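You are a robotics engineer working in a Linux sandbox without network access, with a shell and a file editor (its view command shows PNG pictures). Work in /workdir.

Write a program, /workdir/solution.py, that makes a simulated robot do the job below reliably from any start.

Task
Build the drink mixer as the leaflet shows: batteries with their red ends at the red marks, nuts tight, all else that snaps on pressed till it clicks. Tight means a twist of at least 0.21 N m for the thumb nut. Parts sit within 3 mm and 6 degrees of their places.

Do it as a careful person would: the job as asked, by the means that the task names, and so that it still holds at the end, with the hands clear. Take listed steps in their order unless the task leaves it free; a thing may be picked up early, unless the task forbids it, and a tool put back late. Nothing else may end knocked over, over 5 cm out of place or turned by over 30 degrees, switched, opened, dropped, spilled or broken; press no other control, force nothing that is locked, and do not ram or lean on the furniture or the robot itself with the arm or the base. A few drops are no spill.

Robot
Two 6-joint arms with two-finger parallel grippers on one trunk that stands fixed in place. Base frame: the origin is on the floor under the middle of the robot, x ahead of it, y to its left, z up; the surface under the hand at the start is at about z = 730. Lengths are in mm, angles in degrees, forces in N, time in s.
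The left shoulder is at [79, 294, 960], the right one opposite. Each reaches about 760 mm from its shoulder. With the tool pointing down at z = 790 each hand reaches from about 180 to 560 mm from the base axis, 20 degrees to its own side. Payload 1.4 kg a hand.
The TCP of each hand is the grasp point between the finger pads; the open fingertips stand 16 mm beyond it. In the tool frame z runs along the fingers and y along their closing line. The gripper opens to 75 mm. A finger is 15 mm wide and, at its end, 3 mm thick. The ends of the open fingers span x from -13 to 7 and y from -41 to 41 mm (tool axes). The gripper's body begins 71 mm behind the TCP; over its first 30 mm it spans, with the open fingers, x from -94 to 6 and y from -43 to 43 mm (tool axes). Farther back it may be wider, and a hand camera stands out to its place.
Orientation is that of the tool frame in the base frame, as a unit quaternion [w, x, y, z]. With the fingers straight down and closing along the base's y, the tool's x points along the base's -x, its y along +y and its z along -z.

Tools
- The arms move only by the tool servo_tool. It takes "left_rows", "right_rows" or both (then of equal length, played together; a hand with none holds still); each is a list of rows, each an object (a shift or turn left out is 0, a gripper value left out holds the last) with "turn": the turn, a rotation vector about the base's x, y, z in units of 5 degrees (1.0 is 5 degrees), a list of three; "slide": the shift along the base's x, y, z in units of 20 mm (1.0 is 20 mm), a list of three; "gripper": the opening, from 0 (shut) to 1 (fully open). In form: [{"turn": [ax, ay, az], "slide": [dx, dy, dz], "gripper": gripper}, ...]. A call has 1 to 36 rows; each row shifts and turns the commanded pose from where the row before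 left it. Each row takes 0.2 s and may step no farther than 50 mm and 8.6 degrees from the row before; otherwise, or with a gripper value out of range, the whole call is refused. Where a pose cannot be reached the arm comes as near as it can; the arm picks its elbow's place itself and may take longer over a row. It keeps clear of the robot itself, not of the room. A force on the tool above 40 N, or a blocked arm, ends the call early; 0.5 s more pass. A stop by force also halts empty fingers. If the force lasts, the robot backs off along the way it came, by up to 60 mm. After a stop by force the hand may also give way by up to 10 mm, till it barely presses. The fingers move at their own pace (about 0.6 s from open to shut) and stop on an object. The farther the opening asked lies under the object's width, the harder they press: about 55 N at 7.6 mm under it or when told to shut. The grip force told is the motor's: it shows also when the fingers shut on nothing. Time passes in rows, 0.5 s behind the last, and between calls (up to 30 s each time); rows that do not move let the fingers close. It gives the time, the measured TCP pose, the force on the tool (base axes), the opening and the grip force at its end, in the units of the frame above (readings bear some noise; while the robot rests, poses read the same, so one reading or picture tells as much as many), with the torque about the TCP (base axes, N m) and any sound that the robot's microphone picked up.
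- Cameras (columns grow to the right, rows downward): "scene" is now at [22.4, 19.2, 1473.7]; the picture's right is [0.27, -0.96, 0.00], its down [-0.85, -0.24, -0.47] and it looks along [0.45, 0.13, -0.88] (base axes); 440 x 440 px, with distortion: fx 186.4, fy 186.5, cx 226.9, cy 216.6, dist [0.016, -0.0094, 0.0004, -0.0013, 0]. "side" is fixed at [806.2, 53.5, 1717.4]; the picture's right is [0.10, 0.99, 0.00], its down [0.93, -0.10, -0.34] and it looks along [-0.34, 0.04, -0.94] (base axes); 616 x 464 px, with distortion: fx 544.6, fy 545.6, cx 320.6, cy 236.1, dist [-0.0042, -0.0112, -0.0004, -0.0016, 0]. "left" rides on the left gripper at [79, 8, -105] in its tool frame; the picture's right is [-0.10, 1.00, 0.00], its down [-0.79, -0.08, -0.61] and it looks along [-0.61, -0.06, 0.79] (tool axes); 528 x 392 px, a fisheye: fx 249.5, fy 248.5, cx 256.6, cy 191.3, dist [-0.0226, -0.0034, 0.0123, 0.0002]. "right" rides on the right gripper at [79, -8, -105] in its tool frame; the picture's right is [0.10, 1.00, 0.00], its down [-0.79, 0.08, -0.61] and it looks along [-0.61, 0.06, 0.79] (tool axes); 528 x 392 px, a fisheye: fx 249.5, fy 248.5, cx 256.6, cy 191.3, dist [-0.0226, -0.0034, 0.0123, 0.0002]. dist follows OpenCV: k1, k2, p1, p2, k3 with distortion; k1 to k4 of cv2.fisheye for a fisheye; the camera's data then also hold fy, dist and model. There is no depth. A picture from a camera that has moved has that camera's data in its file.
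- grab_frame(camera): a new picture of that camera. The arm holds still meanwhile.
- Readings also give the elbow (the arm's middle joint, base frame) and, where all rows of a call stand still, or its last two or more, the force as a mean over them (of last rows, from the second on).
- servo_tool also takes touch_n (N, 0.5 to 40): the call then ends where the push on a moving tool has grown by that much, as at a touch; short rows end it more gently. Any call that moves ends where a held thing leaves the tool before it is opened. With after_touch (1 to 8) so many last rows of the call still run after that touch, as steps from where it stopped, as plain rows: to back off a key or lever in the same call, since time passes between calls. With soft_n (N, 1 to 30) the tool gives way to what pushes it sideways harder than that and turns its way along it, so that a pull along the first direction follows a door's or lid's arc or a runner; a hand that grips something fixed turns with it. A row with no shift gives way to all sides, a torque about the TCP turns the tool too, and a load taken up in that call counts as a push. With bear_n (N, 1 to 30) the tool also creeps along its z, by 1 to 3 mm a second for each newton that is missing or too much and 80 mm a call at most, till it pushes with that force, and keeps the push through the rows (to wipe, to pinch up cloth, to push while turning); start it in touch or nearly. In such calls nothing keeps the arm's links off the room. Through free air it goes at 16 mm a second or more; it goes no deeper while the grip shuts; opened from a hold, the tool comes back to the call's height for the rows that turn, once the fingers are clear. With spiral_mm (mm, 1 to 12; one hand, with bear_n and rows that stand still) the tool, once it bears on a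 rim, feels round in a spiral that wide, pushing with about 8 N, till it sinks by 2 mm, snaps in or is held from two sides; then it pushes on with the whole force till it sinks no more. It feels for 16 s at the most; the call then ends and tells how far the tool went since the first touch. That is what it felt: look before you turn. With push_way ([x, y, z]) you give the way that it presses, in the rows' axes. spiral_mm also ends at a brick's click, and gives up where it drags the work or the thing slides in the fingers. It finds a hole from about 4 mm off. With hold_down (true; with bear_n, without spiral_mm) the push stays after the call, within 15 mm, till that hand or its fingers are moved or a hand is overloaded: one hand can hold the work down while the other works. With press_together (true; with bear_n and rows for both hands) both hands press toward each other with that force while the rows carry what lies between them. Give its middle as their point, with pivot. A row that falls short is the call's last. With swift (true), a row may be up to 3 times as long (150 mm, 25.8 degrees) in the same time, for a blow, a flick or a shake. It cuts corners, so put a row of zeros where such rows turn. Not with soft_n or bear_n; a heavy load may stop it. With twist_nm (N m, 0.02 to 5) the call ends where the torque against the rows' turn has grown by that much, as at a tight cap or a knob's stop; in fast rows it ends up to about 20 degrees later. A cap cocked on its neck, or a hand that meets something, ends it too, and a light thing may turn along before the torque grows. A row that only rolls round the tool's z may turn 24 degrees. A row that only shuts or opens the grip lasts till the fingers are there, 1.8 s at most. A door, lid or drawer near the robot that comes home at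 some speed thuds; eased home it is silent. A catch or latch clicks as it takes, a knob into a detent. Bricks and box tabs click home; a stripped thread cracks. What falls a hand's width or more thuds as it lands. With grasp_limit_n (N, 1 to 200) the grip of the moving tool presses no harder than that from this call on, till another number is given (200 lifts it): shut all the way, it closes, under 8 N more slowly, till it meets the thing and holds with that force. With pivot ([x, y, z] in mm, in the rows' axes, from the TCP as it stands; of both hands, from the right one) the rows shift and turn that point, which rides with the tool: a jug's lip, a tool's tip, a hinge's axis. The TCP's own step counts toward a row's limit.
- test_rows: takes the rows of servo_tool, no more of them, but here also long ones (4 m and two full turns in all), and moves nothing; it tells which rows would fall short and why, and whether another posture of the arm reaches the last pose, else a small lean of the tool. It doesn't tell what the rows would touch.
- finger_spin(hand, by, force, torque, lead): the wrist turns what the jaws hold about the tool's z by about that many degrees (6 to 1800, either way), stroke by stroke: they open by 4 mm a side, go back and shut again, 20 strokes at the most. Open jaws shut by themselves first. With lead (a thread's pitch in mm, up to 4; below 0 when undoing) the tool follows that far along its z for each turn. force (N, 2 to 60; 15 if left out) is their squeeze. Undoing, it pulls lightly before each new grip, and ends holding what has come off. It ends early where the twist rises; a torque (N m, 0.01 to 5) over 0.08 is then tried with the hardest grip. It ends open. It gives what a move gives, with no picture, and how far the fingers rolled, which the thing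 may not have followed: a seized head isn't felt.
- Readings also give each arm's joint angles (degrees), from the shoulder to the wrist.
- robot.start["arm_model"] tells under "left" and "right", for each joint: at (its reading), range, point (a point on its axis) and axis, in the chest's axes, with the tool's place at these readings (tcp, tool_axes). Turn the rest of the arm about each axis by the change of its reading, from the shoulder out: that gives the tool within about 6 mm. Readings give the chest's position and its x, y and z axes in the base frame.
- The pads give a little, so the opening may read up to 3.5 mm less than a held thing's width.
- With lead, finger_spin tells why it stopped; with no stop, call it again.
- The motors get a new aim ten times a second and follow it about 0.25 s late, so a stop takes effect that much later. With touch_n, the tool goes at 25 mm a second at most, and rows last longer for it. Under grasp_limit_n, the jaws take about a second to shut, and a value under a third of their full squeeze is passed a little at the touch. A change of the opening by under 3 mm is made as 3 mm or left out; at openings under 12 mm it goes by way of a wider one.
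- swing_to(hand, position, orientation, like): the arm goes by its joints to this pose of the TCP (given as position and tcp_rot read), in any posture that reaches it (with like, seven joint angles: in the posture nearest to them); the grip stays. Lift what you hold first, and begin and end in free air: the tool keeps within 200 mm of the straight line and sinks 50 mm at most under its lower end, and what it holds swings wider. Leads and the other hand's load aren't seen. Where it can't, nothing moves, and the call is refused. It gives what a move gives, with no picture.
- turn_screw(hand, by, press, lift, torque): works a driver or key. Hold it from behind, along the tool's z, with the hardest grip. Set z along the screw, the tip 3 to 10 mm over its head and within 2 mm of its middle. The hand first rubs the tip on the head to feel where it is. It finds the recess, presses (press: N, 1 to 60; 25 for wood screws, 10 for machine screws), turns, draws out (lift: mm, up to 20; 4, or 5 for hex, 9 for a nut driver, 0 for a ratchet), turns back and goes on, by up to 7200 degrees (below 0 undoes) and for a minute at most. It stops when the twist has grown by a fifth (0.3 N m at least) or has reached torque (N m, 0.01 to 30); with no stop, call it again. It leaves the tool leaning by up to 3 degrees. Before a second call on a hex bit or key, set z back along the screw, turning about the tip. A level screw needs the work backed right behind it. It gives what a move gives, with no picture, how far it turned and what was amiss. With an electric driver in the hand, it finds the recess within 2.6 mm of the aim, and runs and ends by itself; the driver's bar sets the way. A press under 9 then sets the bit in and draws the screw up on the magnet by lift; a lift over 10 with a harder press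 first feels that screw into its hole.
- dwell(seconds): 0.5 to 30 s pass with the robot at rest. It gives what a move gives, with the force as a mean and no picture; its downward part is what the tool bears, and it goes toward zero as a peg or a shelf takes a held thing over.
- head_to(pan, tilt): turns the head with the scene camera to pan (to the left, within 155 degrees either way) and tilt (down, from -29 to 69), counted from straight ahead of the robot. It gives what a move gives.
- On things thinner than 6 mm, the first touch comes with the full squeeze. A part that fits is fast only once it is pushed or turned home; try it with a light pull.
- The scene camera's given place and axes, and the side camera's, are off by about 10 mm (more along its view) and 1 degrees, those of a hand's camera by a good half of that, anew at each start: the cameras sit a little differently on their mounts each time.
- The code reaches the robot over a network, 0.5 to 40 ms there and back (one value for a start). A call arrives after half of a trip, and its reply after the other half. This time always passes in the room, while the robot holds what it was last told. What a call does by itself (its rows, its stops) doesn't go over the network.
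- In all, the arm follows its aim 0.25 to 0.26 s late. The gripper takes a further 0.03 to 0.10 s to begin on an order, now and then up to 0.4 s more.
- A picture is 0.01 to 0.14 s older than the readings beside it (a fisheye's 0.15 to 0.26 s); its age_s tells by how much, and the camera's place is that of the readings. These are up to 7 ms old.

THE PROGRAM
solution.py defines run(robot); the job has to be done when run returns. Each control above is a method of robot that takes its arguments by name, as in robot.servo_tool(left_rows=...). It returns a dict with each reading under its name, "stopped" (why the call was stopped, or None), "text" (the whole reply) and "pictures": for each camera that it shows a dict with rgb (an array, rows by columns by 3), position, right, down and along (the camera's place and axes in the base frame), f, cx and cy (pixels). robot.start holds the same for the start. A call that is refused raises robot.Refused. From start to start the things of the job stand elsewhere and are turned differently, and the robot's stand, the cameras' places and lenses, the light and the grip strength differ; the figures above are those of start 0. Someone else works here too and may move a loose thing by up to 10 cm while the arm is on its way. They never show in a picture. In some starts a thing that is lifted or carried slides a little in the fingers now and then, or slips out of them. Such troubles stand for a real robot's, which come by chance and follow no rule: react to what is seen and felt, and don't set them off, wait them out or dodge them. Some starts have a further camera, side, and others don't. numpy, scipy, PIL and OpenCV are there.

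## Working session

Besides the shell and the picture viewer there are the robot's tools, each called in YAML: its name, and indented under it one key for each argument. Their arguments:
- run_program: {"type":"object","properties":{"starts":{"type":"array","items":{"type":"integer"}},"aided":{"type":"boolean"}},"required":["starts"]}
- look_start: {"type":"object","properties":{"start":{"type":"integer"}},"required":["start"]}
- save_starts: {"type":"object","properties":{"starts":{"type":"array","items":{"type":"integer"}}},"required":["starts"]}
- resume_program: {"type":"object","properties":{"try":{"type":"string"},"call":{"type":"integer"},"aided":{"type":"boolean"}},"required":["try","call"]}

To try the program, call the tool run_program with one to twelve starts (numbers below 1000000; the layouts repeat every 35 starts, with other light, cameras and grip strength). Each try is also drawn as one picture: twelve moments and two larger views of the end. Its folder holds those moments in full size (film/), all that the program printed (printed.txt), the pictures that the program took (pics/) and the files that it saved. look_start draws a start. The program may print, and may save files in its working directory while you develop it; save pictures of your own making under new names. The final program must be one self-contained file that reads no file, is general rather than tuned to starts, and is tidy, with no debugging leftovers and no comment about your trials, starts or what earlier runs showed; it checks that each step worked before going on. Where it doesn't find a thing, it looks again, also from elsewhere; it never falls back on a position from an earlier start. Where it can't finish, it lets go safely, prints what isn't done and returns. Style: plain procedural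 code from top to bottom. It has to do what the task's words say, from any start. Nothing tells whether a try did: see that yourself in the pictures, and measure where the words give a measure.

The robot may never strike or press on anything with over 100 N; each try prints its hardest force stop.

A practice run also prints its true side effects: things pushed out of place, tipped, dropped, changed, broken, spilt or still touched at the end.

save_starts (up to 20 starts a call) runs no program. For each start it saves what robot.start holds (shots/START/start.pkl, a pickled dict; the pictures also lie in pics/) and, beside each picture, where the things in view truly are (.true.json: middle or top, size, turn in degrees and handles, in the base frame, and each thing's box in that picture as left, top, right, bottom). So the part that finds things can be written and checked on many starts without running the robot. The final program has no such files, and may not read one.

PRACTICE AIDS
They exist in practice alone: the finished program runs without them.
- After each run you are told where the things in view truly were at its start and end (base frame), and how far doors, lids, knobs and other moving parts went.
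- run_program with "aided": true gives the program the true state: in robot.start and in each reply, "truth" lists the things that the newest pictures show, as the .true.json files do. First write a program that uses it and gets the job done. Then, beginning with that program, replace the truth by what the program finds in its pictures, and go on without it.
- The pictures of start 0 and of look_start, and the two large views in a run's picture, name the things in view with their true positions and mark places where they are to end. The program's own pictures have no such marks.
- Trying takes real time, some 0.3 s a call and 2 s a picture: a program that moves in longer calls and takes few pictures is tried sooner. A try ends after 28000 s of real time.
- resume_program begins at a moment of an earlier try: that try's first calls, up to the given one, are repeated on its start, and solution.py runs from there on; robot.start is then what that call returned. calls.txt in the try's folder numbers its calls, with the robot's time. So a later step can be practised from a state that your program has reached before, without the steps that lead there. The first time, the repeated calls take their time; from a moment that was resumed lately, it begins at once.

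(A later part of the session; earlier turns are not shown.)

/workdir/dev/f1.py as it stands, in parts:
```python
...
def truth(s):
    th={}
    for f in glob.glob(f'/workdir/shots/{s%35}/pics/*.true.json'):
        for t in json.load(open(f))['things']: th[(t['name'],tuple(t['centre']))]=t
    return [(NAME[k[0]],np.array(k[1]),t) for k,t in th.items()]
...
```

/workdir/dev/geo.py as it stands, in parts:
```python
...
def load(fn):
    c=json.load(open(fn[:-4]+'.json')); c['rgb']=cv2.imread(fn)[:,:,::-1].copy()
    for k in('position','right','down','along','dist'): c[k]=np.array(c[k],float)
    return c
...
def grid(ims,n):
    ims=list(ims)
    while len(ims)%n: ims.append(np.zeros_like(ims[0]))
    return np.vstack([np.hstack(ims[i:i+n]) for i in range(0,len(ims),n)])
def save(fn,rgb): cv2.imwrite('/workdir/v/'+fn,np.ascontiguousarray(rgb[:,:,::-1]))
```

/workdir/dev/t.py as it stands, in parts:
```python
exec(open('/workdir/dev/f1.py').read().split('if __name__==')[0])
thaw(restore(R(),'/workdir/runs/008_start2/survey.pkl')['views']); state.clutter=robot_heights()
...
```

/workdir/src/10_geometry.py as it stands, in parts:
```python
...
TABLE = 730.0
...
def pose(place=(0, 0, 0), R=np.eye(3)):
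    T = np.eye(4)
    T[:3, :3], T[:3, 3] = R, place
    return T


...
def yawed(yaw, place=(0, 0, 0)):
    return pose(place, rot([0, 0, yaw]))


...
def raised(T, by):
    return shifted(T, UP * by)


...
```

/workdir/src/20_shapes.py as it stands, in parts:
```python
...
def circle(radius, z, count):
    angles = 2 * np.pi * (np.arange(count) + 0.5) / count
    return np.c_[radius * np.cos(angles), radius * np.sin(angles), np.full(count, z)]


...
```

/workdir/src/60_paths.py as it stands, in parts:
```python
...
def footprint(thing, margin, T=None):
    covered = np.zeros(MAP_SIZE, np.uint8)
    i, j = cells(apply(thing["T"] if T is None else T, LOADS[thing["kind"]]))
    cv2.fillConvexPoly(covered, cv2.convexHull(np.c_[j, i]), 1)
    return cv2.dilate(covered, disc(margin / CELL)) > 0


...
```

```bash
cd /workdir && cat dev/p1.py dev/exp_head.py
```

```text
VERB=0
def solids(*without):
    return [(SHAPES[t["kind"]], t["T"]) for t in all_but(*without)]
def truth_rel(kind):
    tr=getattr(state,'truth',{})
    return tr
def refit(th, views, radius=0):
    shape, others = SHAPES[th["kind"]], solids(th)
    T = slide_onto(shape, th["T"], views, radius, others) if radius else th["T"]
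    T, match = fit(shape, T, views, [3,3,1,.3,.3,4], others, pose(T[:3,3]))
    if VERB: print('  fit',th['kind'],*gap(th['T'],T),'m %.2f'%match)
    th["T"]=T; return match
def refit_base(views, *without):
    b=thing('base'); T,match=fit(SHAPES['base'],b['T'],views,[3,3,1,.5,.5,2],solids(b))
    print('  base',*gap(b['T'],T),'m %.2f'%match)
    for t in state.things:
        if t.get('on'): t['T']=T@inv(b['T'])@t['T']
    b['T']=T; return T
def snap(hand,tag):
    flush(); v=picture(hand); SHOTS.append([tag,slim(v),None]); return v
def flush():
    if SHOTS and SHOTS[-1][2] is None: SHOTS[-1][2]=[dict(t) for t in state.things]
SHOTS=[]
def in_hand(th,view,grip):
    T=th['T']=view['tool']@inv(th['G'])
    frame=view['tool']@pose(grip['pinch'])
    T2,m=fit(SHAPES[th['kind']],T,[view],[1,.5,1,.7,2,.7],solids(th),frame)
    print('  in hand',*gap(T,T2),'m %.2f'%m)
    th['G']=inv(T2)@view['tool']; th['T']=T2
def pick(hand,th,n,turn):
    kind=th['kind']; grip=HOLDS[kind][n]; G=yawed(turn)@grip['G']; lift=PICK_LIFT.get(kind,30)
    jaws(hand,grip['width']+14)
    travel(hand,raised(th['T']@G,70)); views=[snap(hand,'above')]; refit(th,views,6)
    follow(hand,[raised(th['T']@G,22)],20); settle(hand,raised(th['T']@G,22),1.5); views.append(snap(hand,'near')); refit(th,views)
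    follow(hand,[raised(th['T']@G,2)],10); settle(hand,th['T']@G); views.append(snap(hand,'at')); refit(th,views)
    before=tool(hand); print('  off',*gap(before,th['T']@G))
    jaws(hand,0); say('shut',hand)
    after=tool(hand); pass
    H=inv(after)@th['T']@yawed(turn); p=apply(H,apply(grip['G'],grip['pinch'])); H[1,3]-=p[1]; th['G']=inv(H)
    follow(hand,[raised(after,lift+15)],15); say('lifted',hand); in_hand(th,snap(hand,'held'),grip)
def carry(hand,th,n,seat,turn,entry):
    grip=HOLDS[th['kind']][n]
    goal=lambda up: raised(thing('base')['T']@seat@yawed(turn)@th['G'],up)
    travel(hand,goal(entry+30),apply(inv(th['G']),LOADS[th['kind']]),room(th))
    v=snap(hand,'over'); th['T']=v['tool']@inv(th['G']); views=[v]; refit_base(views); in_hand(th,v,grip)
    follow(hand,[goal(entry+6)],12); settle(hand,goal(entry+4),1.2)
    v=snap(hand,'close'); th['T']=v['tool']@inv(th['G']); views.append(v); refit_base(views); in_hand(th,v,grip)
    pass
    return goal
def part_at(tag,hand,th):
    T=inv(thing('base')['T'])@tool(hand)@inv(th['G']); r=state.reply
    print(state.robot.n,tag,T[:3,3],'ax',T[:3,2]*57,'F',force(hand),'w',state.width[hand],extra_text(r)[:300])
def choose(th,seat,entry,spare):
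    kind=th['kind']; maps=room(th)
    a=ways_to(kind,th['T'],maps,PICK_LIFT.get(kind,30)+15,14); b=ways_to(kind,thing('base')['T']@seat,maps,entry+15,spare,list(a),True)
    if not b: print('no way',kind,len(a)); return None
    k=max(b,key=lambda k:min(a[k][0],b[k][0])+.2*(a[k][0]+b[k][0])); print(kind,k,'tilt',HOLDS[kind][k[1]]['tilt'],np.array(a[k]),np.array(b[k])); return *k,a[k][1],b[k][1]
def dump(): flush(); pickle.dump(SHOTS,open('shots.pkl','wb'))
LIE=rot([0,90,0])

def tell(hand,tag=''):
    r=state.robot.grab_frame(camera='side' if 'side' in state.robot.start['pictures'] else hand); tr=r.get('truth')
def rel_truth(names):
    r=state.robot.grab_frame(camera='side'); tr=r.get('truth')
    if not tr: return
    tr=tr['things'] if isinstance(tr,dict) else tr
    b=[t for t in tr if t['name']=='mixer base'][0]; B=yawed(b['yaw'],[*b['centre'][:2],730])
    print('  truth base',b['centre'],b['yaw'],[(apply(inv(B),t['centre']).round(1).tolist(),t['tilt']) for t in tr if any(n in t['name'] for n in names) and norm(np.array(t['centre'][:2])-b['centre'][:2])<135])
SEATS={'battery':([pose([-86,y,31],LIE) for y in(42,14,-14,-42)],19,3),'knob':([pose([-26,-50,24])],9,8),'cover':([pose([-86,0,38])],6,10),
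 'dish':([pose([50,0,24])],4,8),'beaker':([pose([50,0,26])],11,8),'sleeve':([pose([-4,0,24]),pose([104,0,24])],146,8),'bridge':([pose([50,0,138])],32,8),
 'ring':([pose([-4,0,150]),pose([104,0,150])],20,8),'nut':([pose([-4,0,158]),pose([104,0,158])],12,8),'whisk':([pose([50,0,50])],100,8),'motor':([pose([50,0,160])],3,8),'cap':([pose([50,0,185])],15,8)}
def best_job(kind):
    seats,entry,spare=SEATS[kind]; best=None; B=thing('base')['T']
    for th in state.things:
        if th['kind']!=kind or th.get('on'): continue
        maps=room(th); a=ways_to(kind,th['T'],maps,PICK_LIFT.get(kind,30)+15,14)
        for s in seats:
            if any(t.get('on') and t['kind']==kind and norm(t['T'][:2,3]-(B@s)[:2,3])<9 for t in state.things): continue
            b=ways_to(kind,B@s,maps,entry+15,spare,list(a),True) if a else {}
            for k in b:
                sc=min(a[k][0],b[k][0])+.2*(a[k][0]+b[k][0])
                if best is None or sc>best[0]: best=(sc,th,s,*k,a[k][1],b[k][1])
    print('JOB',kind,best and (best[2][:3,3],best[3:],'tilt',HOLDS[kind][best[4]]['tilt'],int(best[0])))
    return best[1:]
def height(hand,th,seat): return (inv(thing('base')['T'])@tool(hand)@inv(th['G']))[2,3]-seat[2,3]
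def let_go(hand,th,seat,k,up=45):
    relax(hand); part_at('relaxed',hand,th)
    th['T']=tool(hand)@inv(th['G']); th['on']=True
    jaws(hand,HOLDS[th['kind']][k]['width']+SEATS[th['kind']][2])
    follow(hand,[raised(tool(hand),up)],10); refit(th,[snap(hand,'after')]); print('  sits',(inv(thing('base')['T'])@th['T'])[:3,3])
    rel_truth([{'ring':'buffer','bridge':'bridge'}.get(th['kind'],th['kind'])])


PECKS=[(0,0),(2.5,0),(-2.5,0),(1.2,2.2),(-1.2,-2.2),(1.2,-2.2),(-1.2,2.2),(0,0),(4.5,0),(-4.5,0)]
def in_base(hand,th): return inv(thing('base')['T'])@tool(hand)@inv(th['G'])
def peck(hand,th,seat,goal,entry):
    R=rot([0,0,yaw_of(tool(hand))])
    for off in PECKS:
        P=lambda up: shifted(goal(up),R@[*off,0])
        settle(hand,P(entry+8),1.2); left=lower(hand,P(entry-5)); part_at('peck',hand,th)
        if left<1.5: return True
        relax(hand); steer(hand,[P(entry+9)],5)
    return False
def mount(kind,forces=(5,10,16,24),release=True,pecks=True):
    th,seat,hand,k,t1,t2=best_job(kind); entry=SEATS[kind][1]
    if state.last not in (None,hand): travel(state.last,mirrored(state.last,*PARK))
    state.last=hand
    pick(hand,th,k,t1); goal=carry(hand,th,k,seat,t2,entry+4)
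    if pecks:
        if not peck(hand,th,seat,goal,entry): raise Trouble('peck')
        off=(tool(hand)[:3,3]-goal(0)[:3,3])*[1,1,0]
    else: off=0; lower(hand,goal(entry-2)); part_at('near',hand,th)
    lower(hand,shifted(goal(-3 if pecks else -20),off),step=2); part_at('down',hand,th)
    snap(hand,'down')
    for f in forces:
        press(hand,f,(tool(hand)@inv(th['G']))[:3,3]); part_at('press%d'%f,hand,th)
        if 'heard' in state.reply['text'] or state.reply['stopped']: break
    if release: let_go(hand,th,seat,k,max(45,entry-80))
    return hand,th,seat,k,goal

def stroke_range(T):
    maps=room(*[t for t in state.things if t['kind']=='nut' and t.get('on')]); best=None
    for hand in SIDE:
        for n,g in enumerate(HOLDS['nut']):
            ok=[ease(hand,T@yawed(a)@g['G'],36,maps,15,True)>=0 for a in range(0,720,15)]; run=0
            for i,o in enumerate(ok):
                run=run+1 if o else 0; sc=min(run-1,12)*15-g['tilt']+(20 if hand==state.last else 0)
                if best is None or sc>best[0]: best=(sc,hand,n,i*15,(i-min(run-1,12))*15)
    return best[1:]


import pickle, os, time
LOG=[]
np.set_printoptions(precision=1,suppress=True,linewidth=200)
def save_log(): pickle.dump(LOG,open('log.pkl','wb'))
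class Rec:
    def __init__(s,robot): s.r=robot; s.start=robot.start; s.Refused=robot.Refused; s.n=0; LOG.append(('start',{},robot.start))
    def __getattr__(s,n):
        def f(**k):
            r=getattr(s.r,n)(**k); s.n+=1; LOG.append((n,k,r))
            return r
        return f
def slim(v): return {k:x for k,x in v.items() if k not in('colour','field')}
def checkpoint(name,**extra):
    d={k:v for k,v in vars(state).items() if k not in('robot',)}; d['reply']=dict(d['reply'],pictures={})
    pickle.dump((d,extra),open(name+'.pkl','wb')); print('checkpoint',name,'after',state.robot.n,'calls')
def restore(robot,fn):
    d,extra=pickle.load(open(fn,'rb')); vars(state).update(d); state.robot=Rec(robot); return extra
def extra_text(r): return ' | '.join(l for l in r['text'].split('\n') if not l.startswith(('left_','right_','chest','head ','t:')) and 'joints allow' not in l)
def thaw(views):
    for h in SIDE:
        state.foot[h]=foot_pose(h,state.errors[h]); state.offsets[h]=joint_errors(h,np.array([0,60,70,30,90,0]),state.errors[h],0)
    return [develop(v,v['hands']) for v in views]
def thing(kind,n=0): return [t for t in state.things if t['kind']==kind][n]
def say(tag,hand,ref=None):
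    T=tool(hand); r=state.reply
    print(state.robot.n,tag,(T[:3,3] if ref is None else apply(inv(ref),T[:3,3])),'F',force(hand),'w',state.width[hand],'g',r[hand+'_finger_force'],extra_text(r)[:260])
```

```bash
cd /workdir; cat dev/f1.py dev/sv.py dev/e6.py dev/e7.py dev/e8.py dev/lib.py; ls runs | tail -30; ls runs/024*; ls shots/2 shots/2/pics; cat shots/2/pics/*side.true.json | head -c 3000
```

```text
exec(open('/workdir/dev/bundle.py').read())
NAME={'mixer base':'base','drip dish':'dish','steel beaker':'beaker','motor bridge':'bridge','post sleeve':'sleeve','buffer ring':'ring','whisk':'whisk','mixer battery':'battery','thumb nut':'nut','battery cover':'cover'}
def truth(s):
    th={}
    for f in glob.glob(f'/workdir/shots/{s%35}/pics/*.true.json'):
        for t in json.load(open(f))['things']: th[(t['name'],tuple(t['centre']))]=t
    return [(NAME[k[0]],np.array(k[1]),t) for k,t in th.items()]
def map_picture():
    h=room()[0]; im=cv2.applyColorMap((np.sqrt((h-TABLE).clip(0,280)/280)*255).astype(np.uint8),cv2.COLORMAP_TURBO)[...,::-1].copy(); im[state.bare&(h==TABLE)]=235
    return np.ascontiguousarray(im[::-1,::-1][40:440,40:760])
if __name__=='__main__':
  for s in map(int,sys.argv[1:]):
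    views=thaw(restore(R(),glob.glob('/workdir/runs/*_start%d/survey.pkl'%s)[-1])['views']); tr=truth(s); known=[]; add_depth(views,[]); t0=time.time()
    for kind,n in COUNTS.items():
        c=search(kind,views,((160,860),(-620,620)),known,n); new=[t for t in c[:n] if t['score']>.28]; known+=new; add_depth(views,new); out=[]
        for t in c[:n+2]:
            m=apply(t['T'],MIDDLES[kind]); d=[norm((p-m)[:2]) for k,p,_ in tr if k==kind]
            out.append('%.2f(%.2f,%.2f)@%d,%d%s'%(t['score'],*t['parts'],*m[:2],'*' if d and min(d)<25 else ''))
        if min([t['score'] for t in c[:n]]+[len(c)>=n])<.4 or len(c)>n and c[n]['score']>.3: print(s,kind,*out[:n],'|',*out[n:])
    state.things=known; state.clutter,state.bare=map_clutter(views); print(time.time()-t0); pickle.dump((known,state.clutter,state.bare),open('/workdir/v/found%d.pkl'%s,'wb'))
# usage: sv.py run kind first last [half] : crops of the shots around the TCP
import sys
exec(open('/workdir/dev/lib.py').read())
src=open('/workdir/dev/m1.py').read().split('\n',2)[2]; exec(src)
def sheet(run,sel=None,half=45,size=330,n=4,out='a.png',dots=True):
    S=pickle.load(open('/workdir/runs/%s/shots.pkl'%run,'rb')); ims=[]
    for i,(tag,v,things) in enumerate(S):
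        if sel is not None and i not in sel: continue
        v=dict(v); state.wood={v['hand']:np.ones(3,np.float32)}; develop(v,v['hands'])
        P=v.get('aim',apply(v['tool'],[0,0,18])); im,pr=crop(v,P,half,size/2/half,.65); im=cv2.resize(im,(size,size))
        if dots:
          for t in things:
            if norm(t['T'][:3,3]-P)<260:
                pts,_=shown_edges(SHAPES[t['kind']],t['T'],v,[(SHAPES[o['kind']],o['T']) for o in things if o is not t and norm(o['T'][:3,3]-P)<260]+v['hands'])
                if len(pts): draw(im,pr,pts)
        cv2.putText(im,'%d %s'%(i,tag),(3,14),0,.5,(255,255,0),1); ims.append(im)
    save(out,grid(ims,n)); print(len(S),[s[0] for s in S])
if __name__=='__main__':
    a=sys.argv; sheet(a[1],eval(a[2]) if len(a)>2 else None,*map(int,a[3:]))
def run(robot):
    restore(robot,'/workdir/runs/017_start2/ring.pkl'); note(robot.start); state.last='left'
    SEATS['nut']=([pose([-4,0,158])],12,8); thing('ring',0)['T']=thing('base')['T']@pose([-4,0,150])
    try:
        hand,th,seat,k,goal=mount('nut',(),False,False); rel_truth(['nut']); checkpoint('nut_on',hand=hand,k=k)
        press(hand,5,(tool(hand)@inv(th['G']))[:3,3]); part_at('press',hand,th); rel_truth(['nut']); relax(hand); th['on']=True
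        T=tool(hand)@inv(th['G']); T=pose(T[:3,3]); print(stroke_range(T))
        C=raised(tool(hand),-6)
        for a in range(-20,-81,-20):
            steer(hand,[T@yawed(b)@inv(T)@C for b in(a+15,a+10,a+5,a)],10); part_at('turn%d'%a,hand,th); print('   tq',state.reply[hand+'_torque']); rel_truth(['nut'])
        relax(hand); jaws(hand,36); T[:3,3]=(tool(hand)@inv(th['G']))[:3,3]; th['T']=T; follow(hand,[raised(tool(hand),30)],10); snap(hand,'nut'); rel_truth(['nut']); checkpoint('nut_set')
        hand,n,hi,lo=stroke_range(T); G=HOLDS['nut'][n]['G']; print(hand,n,hi,lo)
        travel(hand,raised(T@yawed(hi)@G,25))
        for s in range(14):
            settle(hand,T@yawed(hi)@G,1.2); jaws(hand,0); th['G']=inv(T)@tool(hand); start=tool(hand); C=raised(start,-3)
            steer(hand,[T@yawed(-b)@inv(T)@C for b in range(0,hi-lo+1,7)],15)
            print(s,'turned',gap(start,tool(hand))[1],'lag',*gap(state.read[hand],state.aim[hand]),'tq',state.reply[hand+'_torque'],force(hand),extra_text(state.reply)[:80]); rel_truth(['nut'])
            relax(hand); jaws(hand,36); T[2,3]=(tool(hand)@inv(th['G']))[2,3]; print('   z',T[2,3]-730)
            follow(hand,[T@yawed(b)@G for b in range(lo,hi+1,7)],25)
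        checkpoint('nut_14')
    finally: dump()
def run(robot):
    views=thaw(restore(robot,'/workdir/runs/008_start2/survey.pkl')['views']); note(robot.start)
    state.things=pickle.load(open('/workdir/dev/things2.pkl','rb')); state.clutter=robot_heights(); D=[]
    try:
        hand='left'; b=thing('base'); n=1
        G=b['T']@HOLDS['base'][n]['G']; jaws(hand,72); travel(hand,raised(G,50)); settle(hand,raised(G,30)); follow(hand,[G],8); settle(hand,G,1.5); jaws(hand,0); say('grip',hand)
        G=tool(hand); goal=shifted(G,[-72,8,0]); steer(hand,[goal],8)
        for i in range(4):
            s,t=gap(tool(hand),goal); print(s,t,force(hand),state.reply['left_torque']); servo(hand,rows_along(pose(),[pose(s*[1,1,0],rot(t*[0,0,1]))],8)+[{}])
        relax(hand); say('relaxed',hand); jaws(hand,72); follow(hand,[raised(tool(hand),60)],10)
        v=snap(hand,'b'); b['T']=goal@inv(G)@b['T']; b['T']=slide_onto(SHAPES['base'],b['T'],[v],10); refit_base([v]); travel(hand,mirrored(hand,*PARK)); checkpoint('dragged')
        th,seat,hand,k,t1,t2=best_job('sleeve'); entry=146
        pick(hand,th,k,t1); goal=carry(hand,th,k,seat,t2,entry+2); rng=np.random.default_rng(0)
        for i in range(24):
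            off=np.r_[rng.uniform(-2.5,2.5,2),0]*(i>1); B=thing('base')['T']; P=lambda up: shifted(goal(up),B[:3,:3]@off)
            settle(hand,P(entry+3),.7); p0=(inv(B)@tool(hand)@inv(th['G']))[:3,3]-seat[:3,3]
            steer(hand,[P(entry-7)],2.5); p1=(inv(B)@tool(hand)@inv(th['G']))[:3,3]-seat[:3,3]
            print(i,p0,p1,force(hand)); steer(hand,[P(entry+6)],5)
        snap(hand,'end')
    finally: dump()
def run(robot):
    x=restore(robot,'/workdir/runs/023_start2/cap.pkl'); note(robot.start); state.aim={}
    SEATS['cap']=([pose([50,0,160])],30,8)
    th=thing('cap'); th['on']=False; th['T']=[t for t in pickle.load(open('/workdir/dev/things2.pkl','rb')) if t['kind']=='cap'][0]['T']
    try:
        jaws('right',75); travel('right',pose([300,-270,900],pointing(0,0))); v=snap('right','look')
        c=v['colour']; m=(c[...,0]>2.2*c[...,1])&(c[...,0]>.3); n,lab,st,cen=cv2.connectedComponentsWithStats(m.astype(np.uint8)); i=1+st[1:,4].argmax()
        d=v['T'][:3,:3]@lens_rays(v,cen[i]); P=v['T'][:3,3]+d*(748-v['T'][2,3])/d[2]; print(P,th['T'][:3,3]); th['T'][:2,3]=P[:2]; refit(th,[v],10)
        hand,th,seat,k,goal=mount('cap',(5,10,14,18,22,26)); checkpoint('cap')
    finally: dump()
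import os; os.environ['OMP_NUM_THREADS']='1'; os.environ['OPENBLAS_NUM_THREADS']='1'
import glob, pickle, time, json, sys
for _f in sorted(glob.glob('/workdir/src/*.py')): exec(compile(open(_f).read(),_f,'exec'))
np.set_printoptions(precision=2,suppress=True,linewidth=170)
def save(fn,rgb): cv2.imwrite('/workdir/v/'+fn,np.ascontiguousarray(np.clip(rgb,0,255).astype(np.uint8)[:,:,::-1]))
def grid(ims,n):
    ims=list(ims)
    while len(ims)%n: ims.append(np.zeros_like(ims[0]))
    return np.vstack([np.hstack(ims[i:i+n]) for i in range(0,len(ims),n)])
def q2R(q): return Rotation.from_quat([q[1],q[2],q[3],q[0]]).as_matrix()
def cam_pose(c):
    U,_,V=np.linalg.svd(np.array([c['right'],c['down'],c['along']]).T); return pose(c['position'],U@V)
def raw_views(fn):
    L=pickle.load(open(fn,'rb')); out=[]; last=None
    for n,k,r in L:
        if 'left_position' in r: last=r
        if n=='grab_frame' and k['camera'] in SIDE:
            h=k['camera']; c=r['pictures'][h]
            out.append(dict(hand=h,rgb=c['rgb'],focal=np.array([c['f'],c['fy']]),centre=np.array([c['cx'],c['cy']]),dist=c['dist'],T=cam_pose(c),tcp=pose(last[h+'_position'],q2R(last[h+'_tcp_rot'])),width=last[h+'_gripper_width'],last=last))
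    for h in SIDE:
        vs=[v for v in out if v['hand']==h]
        if not vs: continue
        M=[inv(v['tcp'])@v['T'] for v in vs]; m=M[0]@step_pose(np.mean([np.r_[(inv(M[0])@x)[:3,3],rotvec(inv(M[0])@x)] for x in M],0))
        for v in vs: v['mount']=m; v['read']=v['T']@inv(m)
    return out
002_start1
003_start1
005_start2
006_start2
007_start2
008_start0
008_start13
008_start2
008_start28
009_start2
010_start2
011_start2
012_start2
013_start2
014_start2
015_start2
016_start2
017_start2
018_start2
019_start2
020_start2
021_start2
022_start2
023_start2
024_start2
calls.txt
cap.pkl
film
film.png
pics
printed.txt
shots.pkl
solution.py
shots/2:
pics
start.pkl

shots/2/pics:
000_left.json
000_left.png
000_left.true.json
000_right.json
000_right.png
000_right.true.json
000_scene.json
000_scene.png
000_scene.true.json
000_side.json
000_side.png
000_side.true.json
{"time_s": 0.0, "things": [{"name": "mixer base", "centre": [496.0, -7.0, 815.0], "size": [260.0, 144.0, 170.0], "yaw": -86.0, "tilt": 0, "foot_top_z": [730.0, 900.0], "box": [305, 260, 449, 374]}, {"name": "drip dish", "centre": [569.0, 269.0, 736.0], "size": [61.0, 61.0, 13.0], "yaw": 79.0, "tilt": 0, "foot_top_z": [730.0, 743.0], "box": [497, 290, 528, 320]}, {"name": "steel beaker", "centre": [557.0, 173.0, 775.0], "size": [59.0, 58.0, 90.0], "yaw": -90.0, "tilt": 0, "foot_top_z": [730.0, 820.0], "box": [455, 293, 496, 327]}, {"name": "motor bridge", "centre": [263.0, -169.0, 736.0], "size": [136.0, 44.0, 12.0], "yaw": -170.0, "tilt": 0, "foot_top_z": [730.0, 742.0], "box": [258, 239, 293, 271]}, {"name": "post sleeve", "centre": [425.0, -347.0, 795.0], "size": [18.0, 17.0, 114.0], "yaw": -90.0, "tilt": 0, "foot_top_z": [738.0, 852.0], "box": [190, 327, 213, 342]}, {"name": "buffer ring", "centre": [336.0,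 77.0, 734.0], "size": [22.0, 21.0, 9.0], "yaw": 124.0, "tilt": 0, "foot_top_z": [730.0, 739.0], "box": [381, 228, 391, 239]}, {"name": "post sleeve", "centre": [475.0, -347.0, 795.0], "size": [18.0, 17.0, 114.0], "yaw": -90.0, "tilt": 0, "foot_top_z": [738.0, 852.0], "box": [196, 353, 220, 365]}, {"name": "buffer ring", "centre": [382.0, -53.0, 734.0], "size": [22.0, 21.0, 9.0], "yaw": 85.0, "tilt": 0, "foot_top_z": [730.0, 739.0], "box": [332, 267, 342, 278]}, {"name": "whisk", "centre": [394.0, -194.0, 786.0], "size": [30.0, 30.0, 112.0], "yaw": -14.0, "tilt": 0, "foot_top_z": [730.0, 842.0], "box": [262, 283, 281, 305]}, {"name": "mixer battery", "centre": [247.0, 225.0, 737.0], "size": [50.0, 14.0, 14.0], "yaw": -126.0, "tilt": 0, "foot_top_z": [730.0, 744.0], "box": [423, 174, 444, 184]}, {"name": "mixer battery", "centre": [214.0, 32.0, 737.0], "size": [50.0, 14.0, 14.0], "yaw": 16.0, "tilt": 0, "foot_top_z": [730.0, 744.0], "box": [338, 181, 356, 201]}, {"name": "mixer battery", "centre": [271.0, -33.0, 737.0], "size": [50.0, 14.0, 14.0], "yaw": 19.0, "tilt": 0, "foot_top_z": [730.0, 744.0], "box": [319, 212, 337, 233]}, {"name": "mixer battery", "centre": [297.0, 139.0, 737.0], "size": [50.0, 14.0, 14.0], "yaw": -133.0, "tilt": 0, "foot_top_z": [730.0, 744.0], "box": [395, 202, 418, 216]}, {"name": "thumb nut", "centre": [309.0, -357.0, 737.0], "size": [28.0, 27.0, 14.0], "yaw": -34.0, "tilt": 0, "foot_top_z": [730.0, 744.0], "box": [183, 279, 198, 294]}, {"name": "thumb nut", "centre": [558.0, -204.0, 737.0], "size": [28.0, 27.0, 14.0], "yaw": -5.0, "tilt": 0, "foot_top_z": [730.0, 744.0], "box": [288, 371, 303, 385]}, {"name": "battery cover", "centre": [424.0, 290.0, 740.0], "size": [65.0, 123.0, 21.0], "yaw": -93.0, "tilt": 0, "foot_top_z": [730.0, 751.0], "box":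 [467, 210, 517, 270]}]}
```

View /workdir/start0/pics/000_side.png

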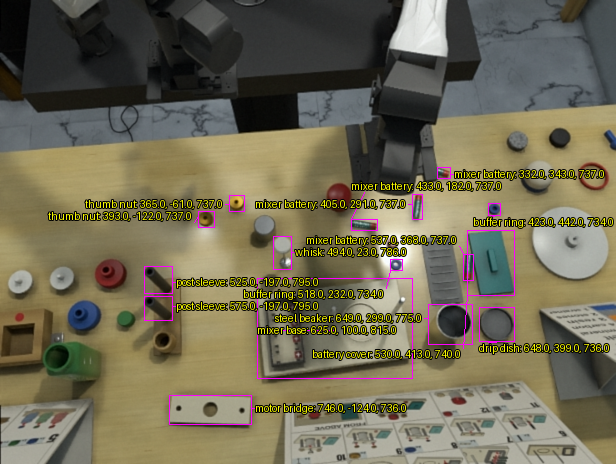

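```bash
cd /workdir && ls . v | head -80; cat dev/bundle.py | head -20; cat runs/024_start2/printed.txt | tail -40
```

```text
.:
__pycache__
dev
mk.sh
pics
runs
shots
solution.py
src
start0
v

v:
a.png
all.txt
b.png
c.png
found0.pkl
found13.pkl
found2.pkl
found28.pkl
o1.txt
exec(open('/workdir/dev/sv.py').read().split("if __name__")[0]); exec(open('/workdir/dev/exp_head.py').read())
class R: start=None; Refused=None
def bundle(make,p,free,items,spread=(1.5,1.5,1.5,.3,.3,.5),spans=(3,2,2,1.5,1.5,1.5),report=True):
    """items: [view,T,others]; each view has its own pose of the shape"""
    p=dict(p); moved=[np.zeros(6) for _ in items]; n=len(free); S=np.diag(np.power(spread,-2.))
    for span in spans:
        sh=make(**p); shs=[make(**{**p,f:p[f]+1e-4}) for f in free]; data=[]
        for (v,T0,others),m in zip(items,moved):
            T=T0@step_pose(m); eye=apply(inv(T),v['T'][:3,3]); E=edges(sh,eye); P=apply(T,E[:,:3]); Wd=E[:,3:]@T[:3,:3].T
            k=~hides(sh,E[:,:3],eye,-.25)&(sample(v['field'],project(v,P))>.99)
            for o,pl in [*others,*v['hands']]:
                if k.any(): k[k]=~hides(o,apply(inv(pl),P[k]),apply(inv(pl),v['T'][:3,3]),1)
            if k.sum()<10: data.append(None); continue
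            off,cl,sl=seek_edges(v,P[k],Wd[k],span); s=sl@T[:3,:3]; cols=[]
            for f,s2 in zip(free,shs):
                E2=edges(s2,eye)
                if len(E2)!=len(E): E2=E+(E-edges(make(**{**p,f:p[f]-1e-4}),eye))
                cols.append((((E2[k,:3]-E[k,:3])/1e-4)*s).sum(1))
            data.append([np.array(cols).T.reshape(k.sum(),n),np.c_[s,np.radians(np.cross(E[k,:3],s))],off,cl,np.zeros(6),E[k]])
        st=np.zeros(n)
[ 292.6 -294.   748. ] [ 349.9 -263.1  730.2]
JOB cap (array([ 50.,   0., 160.]), ('right', 2, 270, 90), 'tilt', 20, 47)
  off [ 0.2 -0.2 -0.7] [-0.2  0.3  0.3]
18 shut [ 289.2 -288.2  759.4] F [ 0.6 -0.3  2.3] w 47.2 g 50.7 
19 lifted [ 286.8 -288.3  805.5] F [ 1.1 -0.4 -1.3] w 47.2 g 50.6 
  in hand [-0.2 -1.5  0.1] [ 0.4  0.  -0. ] m 0.42
  base [ 1.1 -1.1 -1.4] [-0.  -0.3  0.3] m 0.56
  in hand [ 0.4 -0.  -0.2] [-0.  -0.1 -0. ] m 0.48
  base [-0.3  0.9  0.3] [0.4 0.  0.3] m 0.44
  in hand [ 0.  -0.  -0.1] [-0.  0.  0.] m 0.45
36 peck [ 49.6  -0.3 185.2] ax [ 0.3 -0.1 57. ] F [-1.1 -0.2 -0.4] w 47.2 
44 down [ 49.3   0.1 163.6] ax [-0.  -0.1 57. ] F [1.8 2.5 5.4] w 47.2 
46 press5 [ 49.4  -0.6 163.4] ax [ 0.3 -0.2 57. ] F [0.7 1.3 4.8] w 47.2 
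47 press10 [ 49.3  -1.2 162.5] ax [ 0.5 -0.3 57. ] F [1.  0.4 9.2] w 47.2 
48 press14 [ 49.2  -1.7 161.6] ax [ 0.9 -0.4 57. ] F [ 0.2  1.1 12.2] w 47.2 
49 press18 [ 49.8  -2.8 160.2] ax [ 1.1 -0.5 57. ] F [ 0.   0.8 16.6] w 47.2 heard: snap
51 relaxed [ 49.1  -0.2 162.8] ax [ 1.6 -1.6 57. ] F [2.2 2.  0.6] w 47.2 
  sits [ 47.9  -0.4 162.8]
  truth base [428.0, 4.0, 815.0] -87.0 []
checkpoint cap after 55 calls
```

```bash
cd /workdir && grep -rhoE "(heard|stopped|Stopped|ended|blocked|out of reach)[^|]*" runs/*/printed.txt | cut -c1-160 | sed 's/[0-9.]\+/N/g' | sort | uniq -c | sort -rn | head -20; ls runs/*/log.pkl | tail -3; python3 - <<'E'
import pickle,glob
d,_=pickle.load(open('/workdir/runs/024_start2/cap.pkl','rb')); print(d['reply'].keys()); print(d['reply']['text'])
E
cat runs/018_start2/printed.txt | tail -30 | cut -c1-200
```

```text
      7 stopped', 'text', 't', 'left_position', 'left_tcp_rot', 'left_wrist_force', 'left_torque', 'left_gripper_width', 'left_finger_force', 'left_joint angles', 'left
      7 heard: snap
      4 stopped in row N (left hand): the force on the tool changed by as much as was asked; the commanded pose now lies on the row's line, as far along as the tool got
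      3 out of reach, approached as far as the arm can: row N (row N: the arm can't take that pose from this posture; short by N mm and N degrees)
      3 out of reach, approached as far as the arm can: row N (row N: joint N at its end (N is at the shoulder); short by N mm and N degrees)
      2 stopped in row N (left hand): the arm was blocked; the commanded pose is now the measured one
      1 stopped in row N (left hand): the torque grew by the amount asked; the commanded pose is now the measured one
      1 stopped in row N (left hand): the arm was blocked (hand on something outside); the commanded pose is now the measured one
      1 out of reach, approached as far as the arm can: row N (row N: the arm can't take that pose from this posture; short by N mm and N degrees) 
runs/006_start2/log.pkl
runs/007_start2/log.pkl
runs/009_start2/log.pkl
dict_keys(['stopped', 'text', 't', 'left_position', 'left_tcp_rot', 'left_wrist_force', 'left_torque', 'left_gripper_width', 'left_finger_force', 'left_joint angles', 'left_elbow', 'right_position', 'right_tcp_rot', 'right_wrist_force', 'right_torque', 'right_gripper_width', 'right_finger_force', 'right_joint angles', 'right_elbow', "right joints allow a turn about the tool's z of", 'chest position', 'chest axes', 'head pan, tilt', 'truth', 'pictures'])
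t: 1139.9
left_position: [241.4, 430.3, 980.4]
left_tcp_rot: [0.02, -0.259, 0.966, 0.017]
left_wrist_force: [0.1, 1.0, 0.4]
left_torque: [-0.03, -0.01, -0.01]
left_gripper_width: 39.5
left_finger_force: 0.1
left_joint angles: [-34.1, -3.6, 0.0, 107.6, 73.3, 91.1, -4.1]
left_elbow: [63.1, 301.8, 1222.9]
right_position: [427.7, -49.8, 966.1]
right_tcp_rot: [0.191, -0.01, 0.982, 0.013]
right_wrist_force: [0.2, 0.5, -0.5]
right_torque: [0.03, -0.04, -0.01]
right_gripper_width: 56.2
right_finger_force: 0.1
right_joint angles: [35.4, 29.2, 0.0, 70.9, 60.7, 101.0, 32.3]
right_elbow: [181.2, -214.0, 1189.8]
right joints allow a turn about the tool's z of: [80.0, -150.0]
chest position: [-0.0, 0.1, 960.0]
chest axes: [[1.0, 0.0, 0.0], [0.0, 1.0, 0.0], [0.0, 0.0, 1.0]]
head pan, tilt: [-6.6, 61.7]
checkpoint nut_on after 37 calls
38 press [ -3.7   0.1 172.4] ax [-0.1 -0.1 57. ] F [-0.4 -0.8  3.8] w 27.0 
  truth base [428.0, 4.0, 815.0] -87.0 [([-3.9, 2.2, 177.0], 3)]
('left', 1, 405, 225)
41 turn-20 [ -2.    3.2 173.1] ax [-0.7 -0.8 57. ] F [-5.1 -5.3 -0.7] w 27.0 
   tq [-0.03, -0.02, 0.02]
  truth base [428.0, 4.0, 815.0] -87.0 [([-2.8, 3.2, 177.0], 4)]
43 turn-40 [ -2.6   1.5 172.9] ax [-0.8 -0.3 57. ] F [-2.8 -1.5 -1.5] w 27.0 
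   tq [0.0, 0.01, 0.01]
  truth base [428.0, 4.0, 815.0] -87.0 [([-1.9, 2.1, 177.0], 4)]
45 turn-60 [ -2.1   1.7 173. ] ax [ 0.3 -1.7 57. ] F [2.4 1.5 2.3] w 27.0 
   tq [0.02, 0.04, 0.01]
  truth base [428.0, 4.0, 815.0] -87.0 [([-1.9, 1.1, 177.0], 4)]
47 turn-80 [ -0.3   0.7 173. ] ax [ 0.8 -2.7 56.9] F [1.5 2.5 4.3] w 27.0 right hand out of reach, approached as far as the arm can: row 2 (row 2: joint 4 at its end (1 is at the shoulder); short by 2
   tq [0.01, -0.01, 0.03]
  truth base [428.0, 4.0, 815.0] -87.0 [([-1.0, 0.1, 177.0], 4)]
  truth base [428.0, 4.0, 815.0] -87.0 [([34.2, 40.3, 34.0], 12)]
checkpoint nut_set after 52 calls
left 1 405 225
Traceback (most recent call last):
  File "solution.py", line 1009, in run
    travel(hand,raised(T@yawed(hi)@G,25))
    ~~~~~~^^^^^^^^^^^^^^^^^^^^^^^^^^^^^^^
  File "solution.py", line 768, in travel
    raise Trouble("no clear way")
<run_path>.Trouble: no clear way
```

```bash
cd /workdir && cat > dev/lay.py <<'E'
exec(open('/workdir/dev/f1.py').read().split("if __name__=='__main__':\n  for s")[0])
COL={'base':(200,200,200),'dish':(120,120,120),'beaker':(40,40,40),'bridge':(230,230,150),'sleeve':(0,0,0),'ring':(0,0,255),'whisk':(255,0,255),'battery':(0,170,170),'nut':(230,160,0),'cover':(0,130,110)}
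def layout(s):
    out=[]
    for k,p,t in truth(s):
        T=yawed(t['yaw'],[*p[:2],TABLE])
        if k=='battery': T=raised(T@RESTS[k][0],p[2]-738)
        if k=='sleeve': T=T@RESTS[k][0]
        if k=='whisk' and t['tilt']>40: T=T@RESTS[k][1]
        out.append({'kind':k,'T':T})
    return out
if __name__=='__main__':
    ims=[]
    for s in range(35):
        im=np.full((520,800,3),255,np.uint8)
        for t in layout(s):
            im[footprint(t,2)]=COL[t['kind']]
            if t['kind']=='base': im[footprint({'kind':'cover'},0,t['T']@pose([-86,0,0]))]=(90,60,60)
        for y in(300,-300):
            for r in(490,690): cv2.circle(im,(int((y+800)/2),50),r//2,(255,150,150),1)
        im=cv2.resize(np.ascontiguousarray(im[::-1,::-1][80:420,130:670]),None,fx=.5,fy=.5,interpolation=cv2.INTER_AREA); cv2.putText(im,str(s),(3,14),0,.5,(200,0,0),1); im[:,-1]=0; im[-1]=0; ims.append(im)
    save('a.png',grid(ims,5))
E
python3 dev/lay.py
```

```text
(no output)
```

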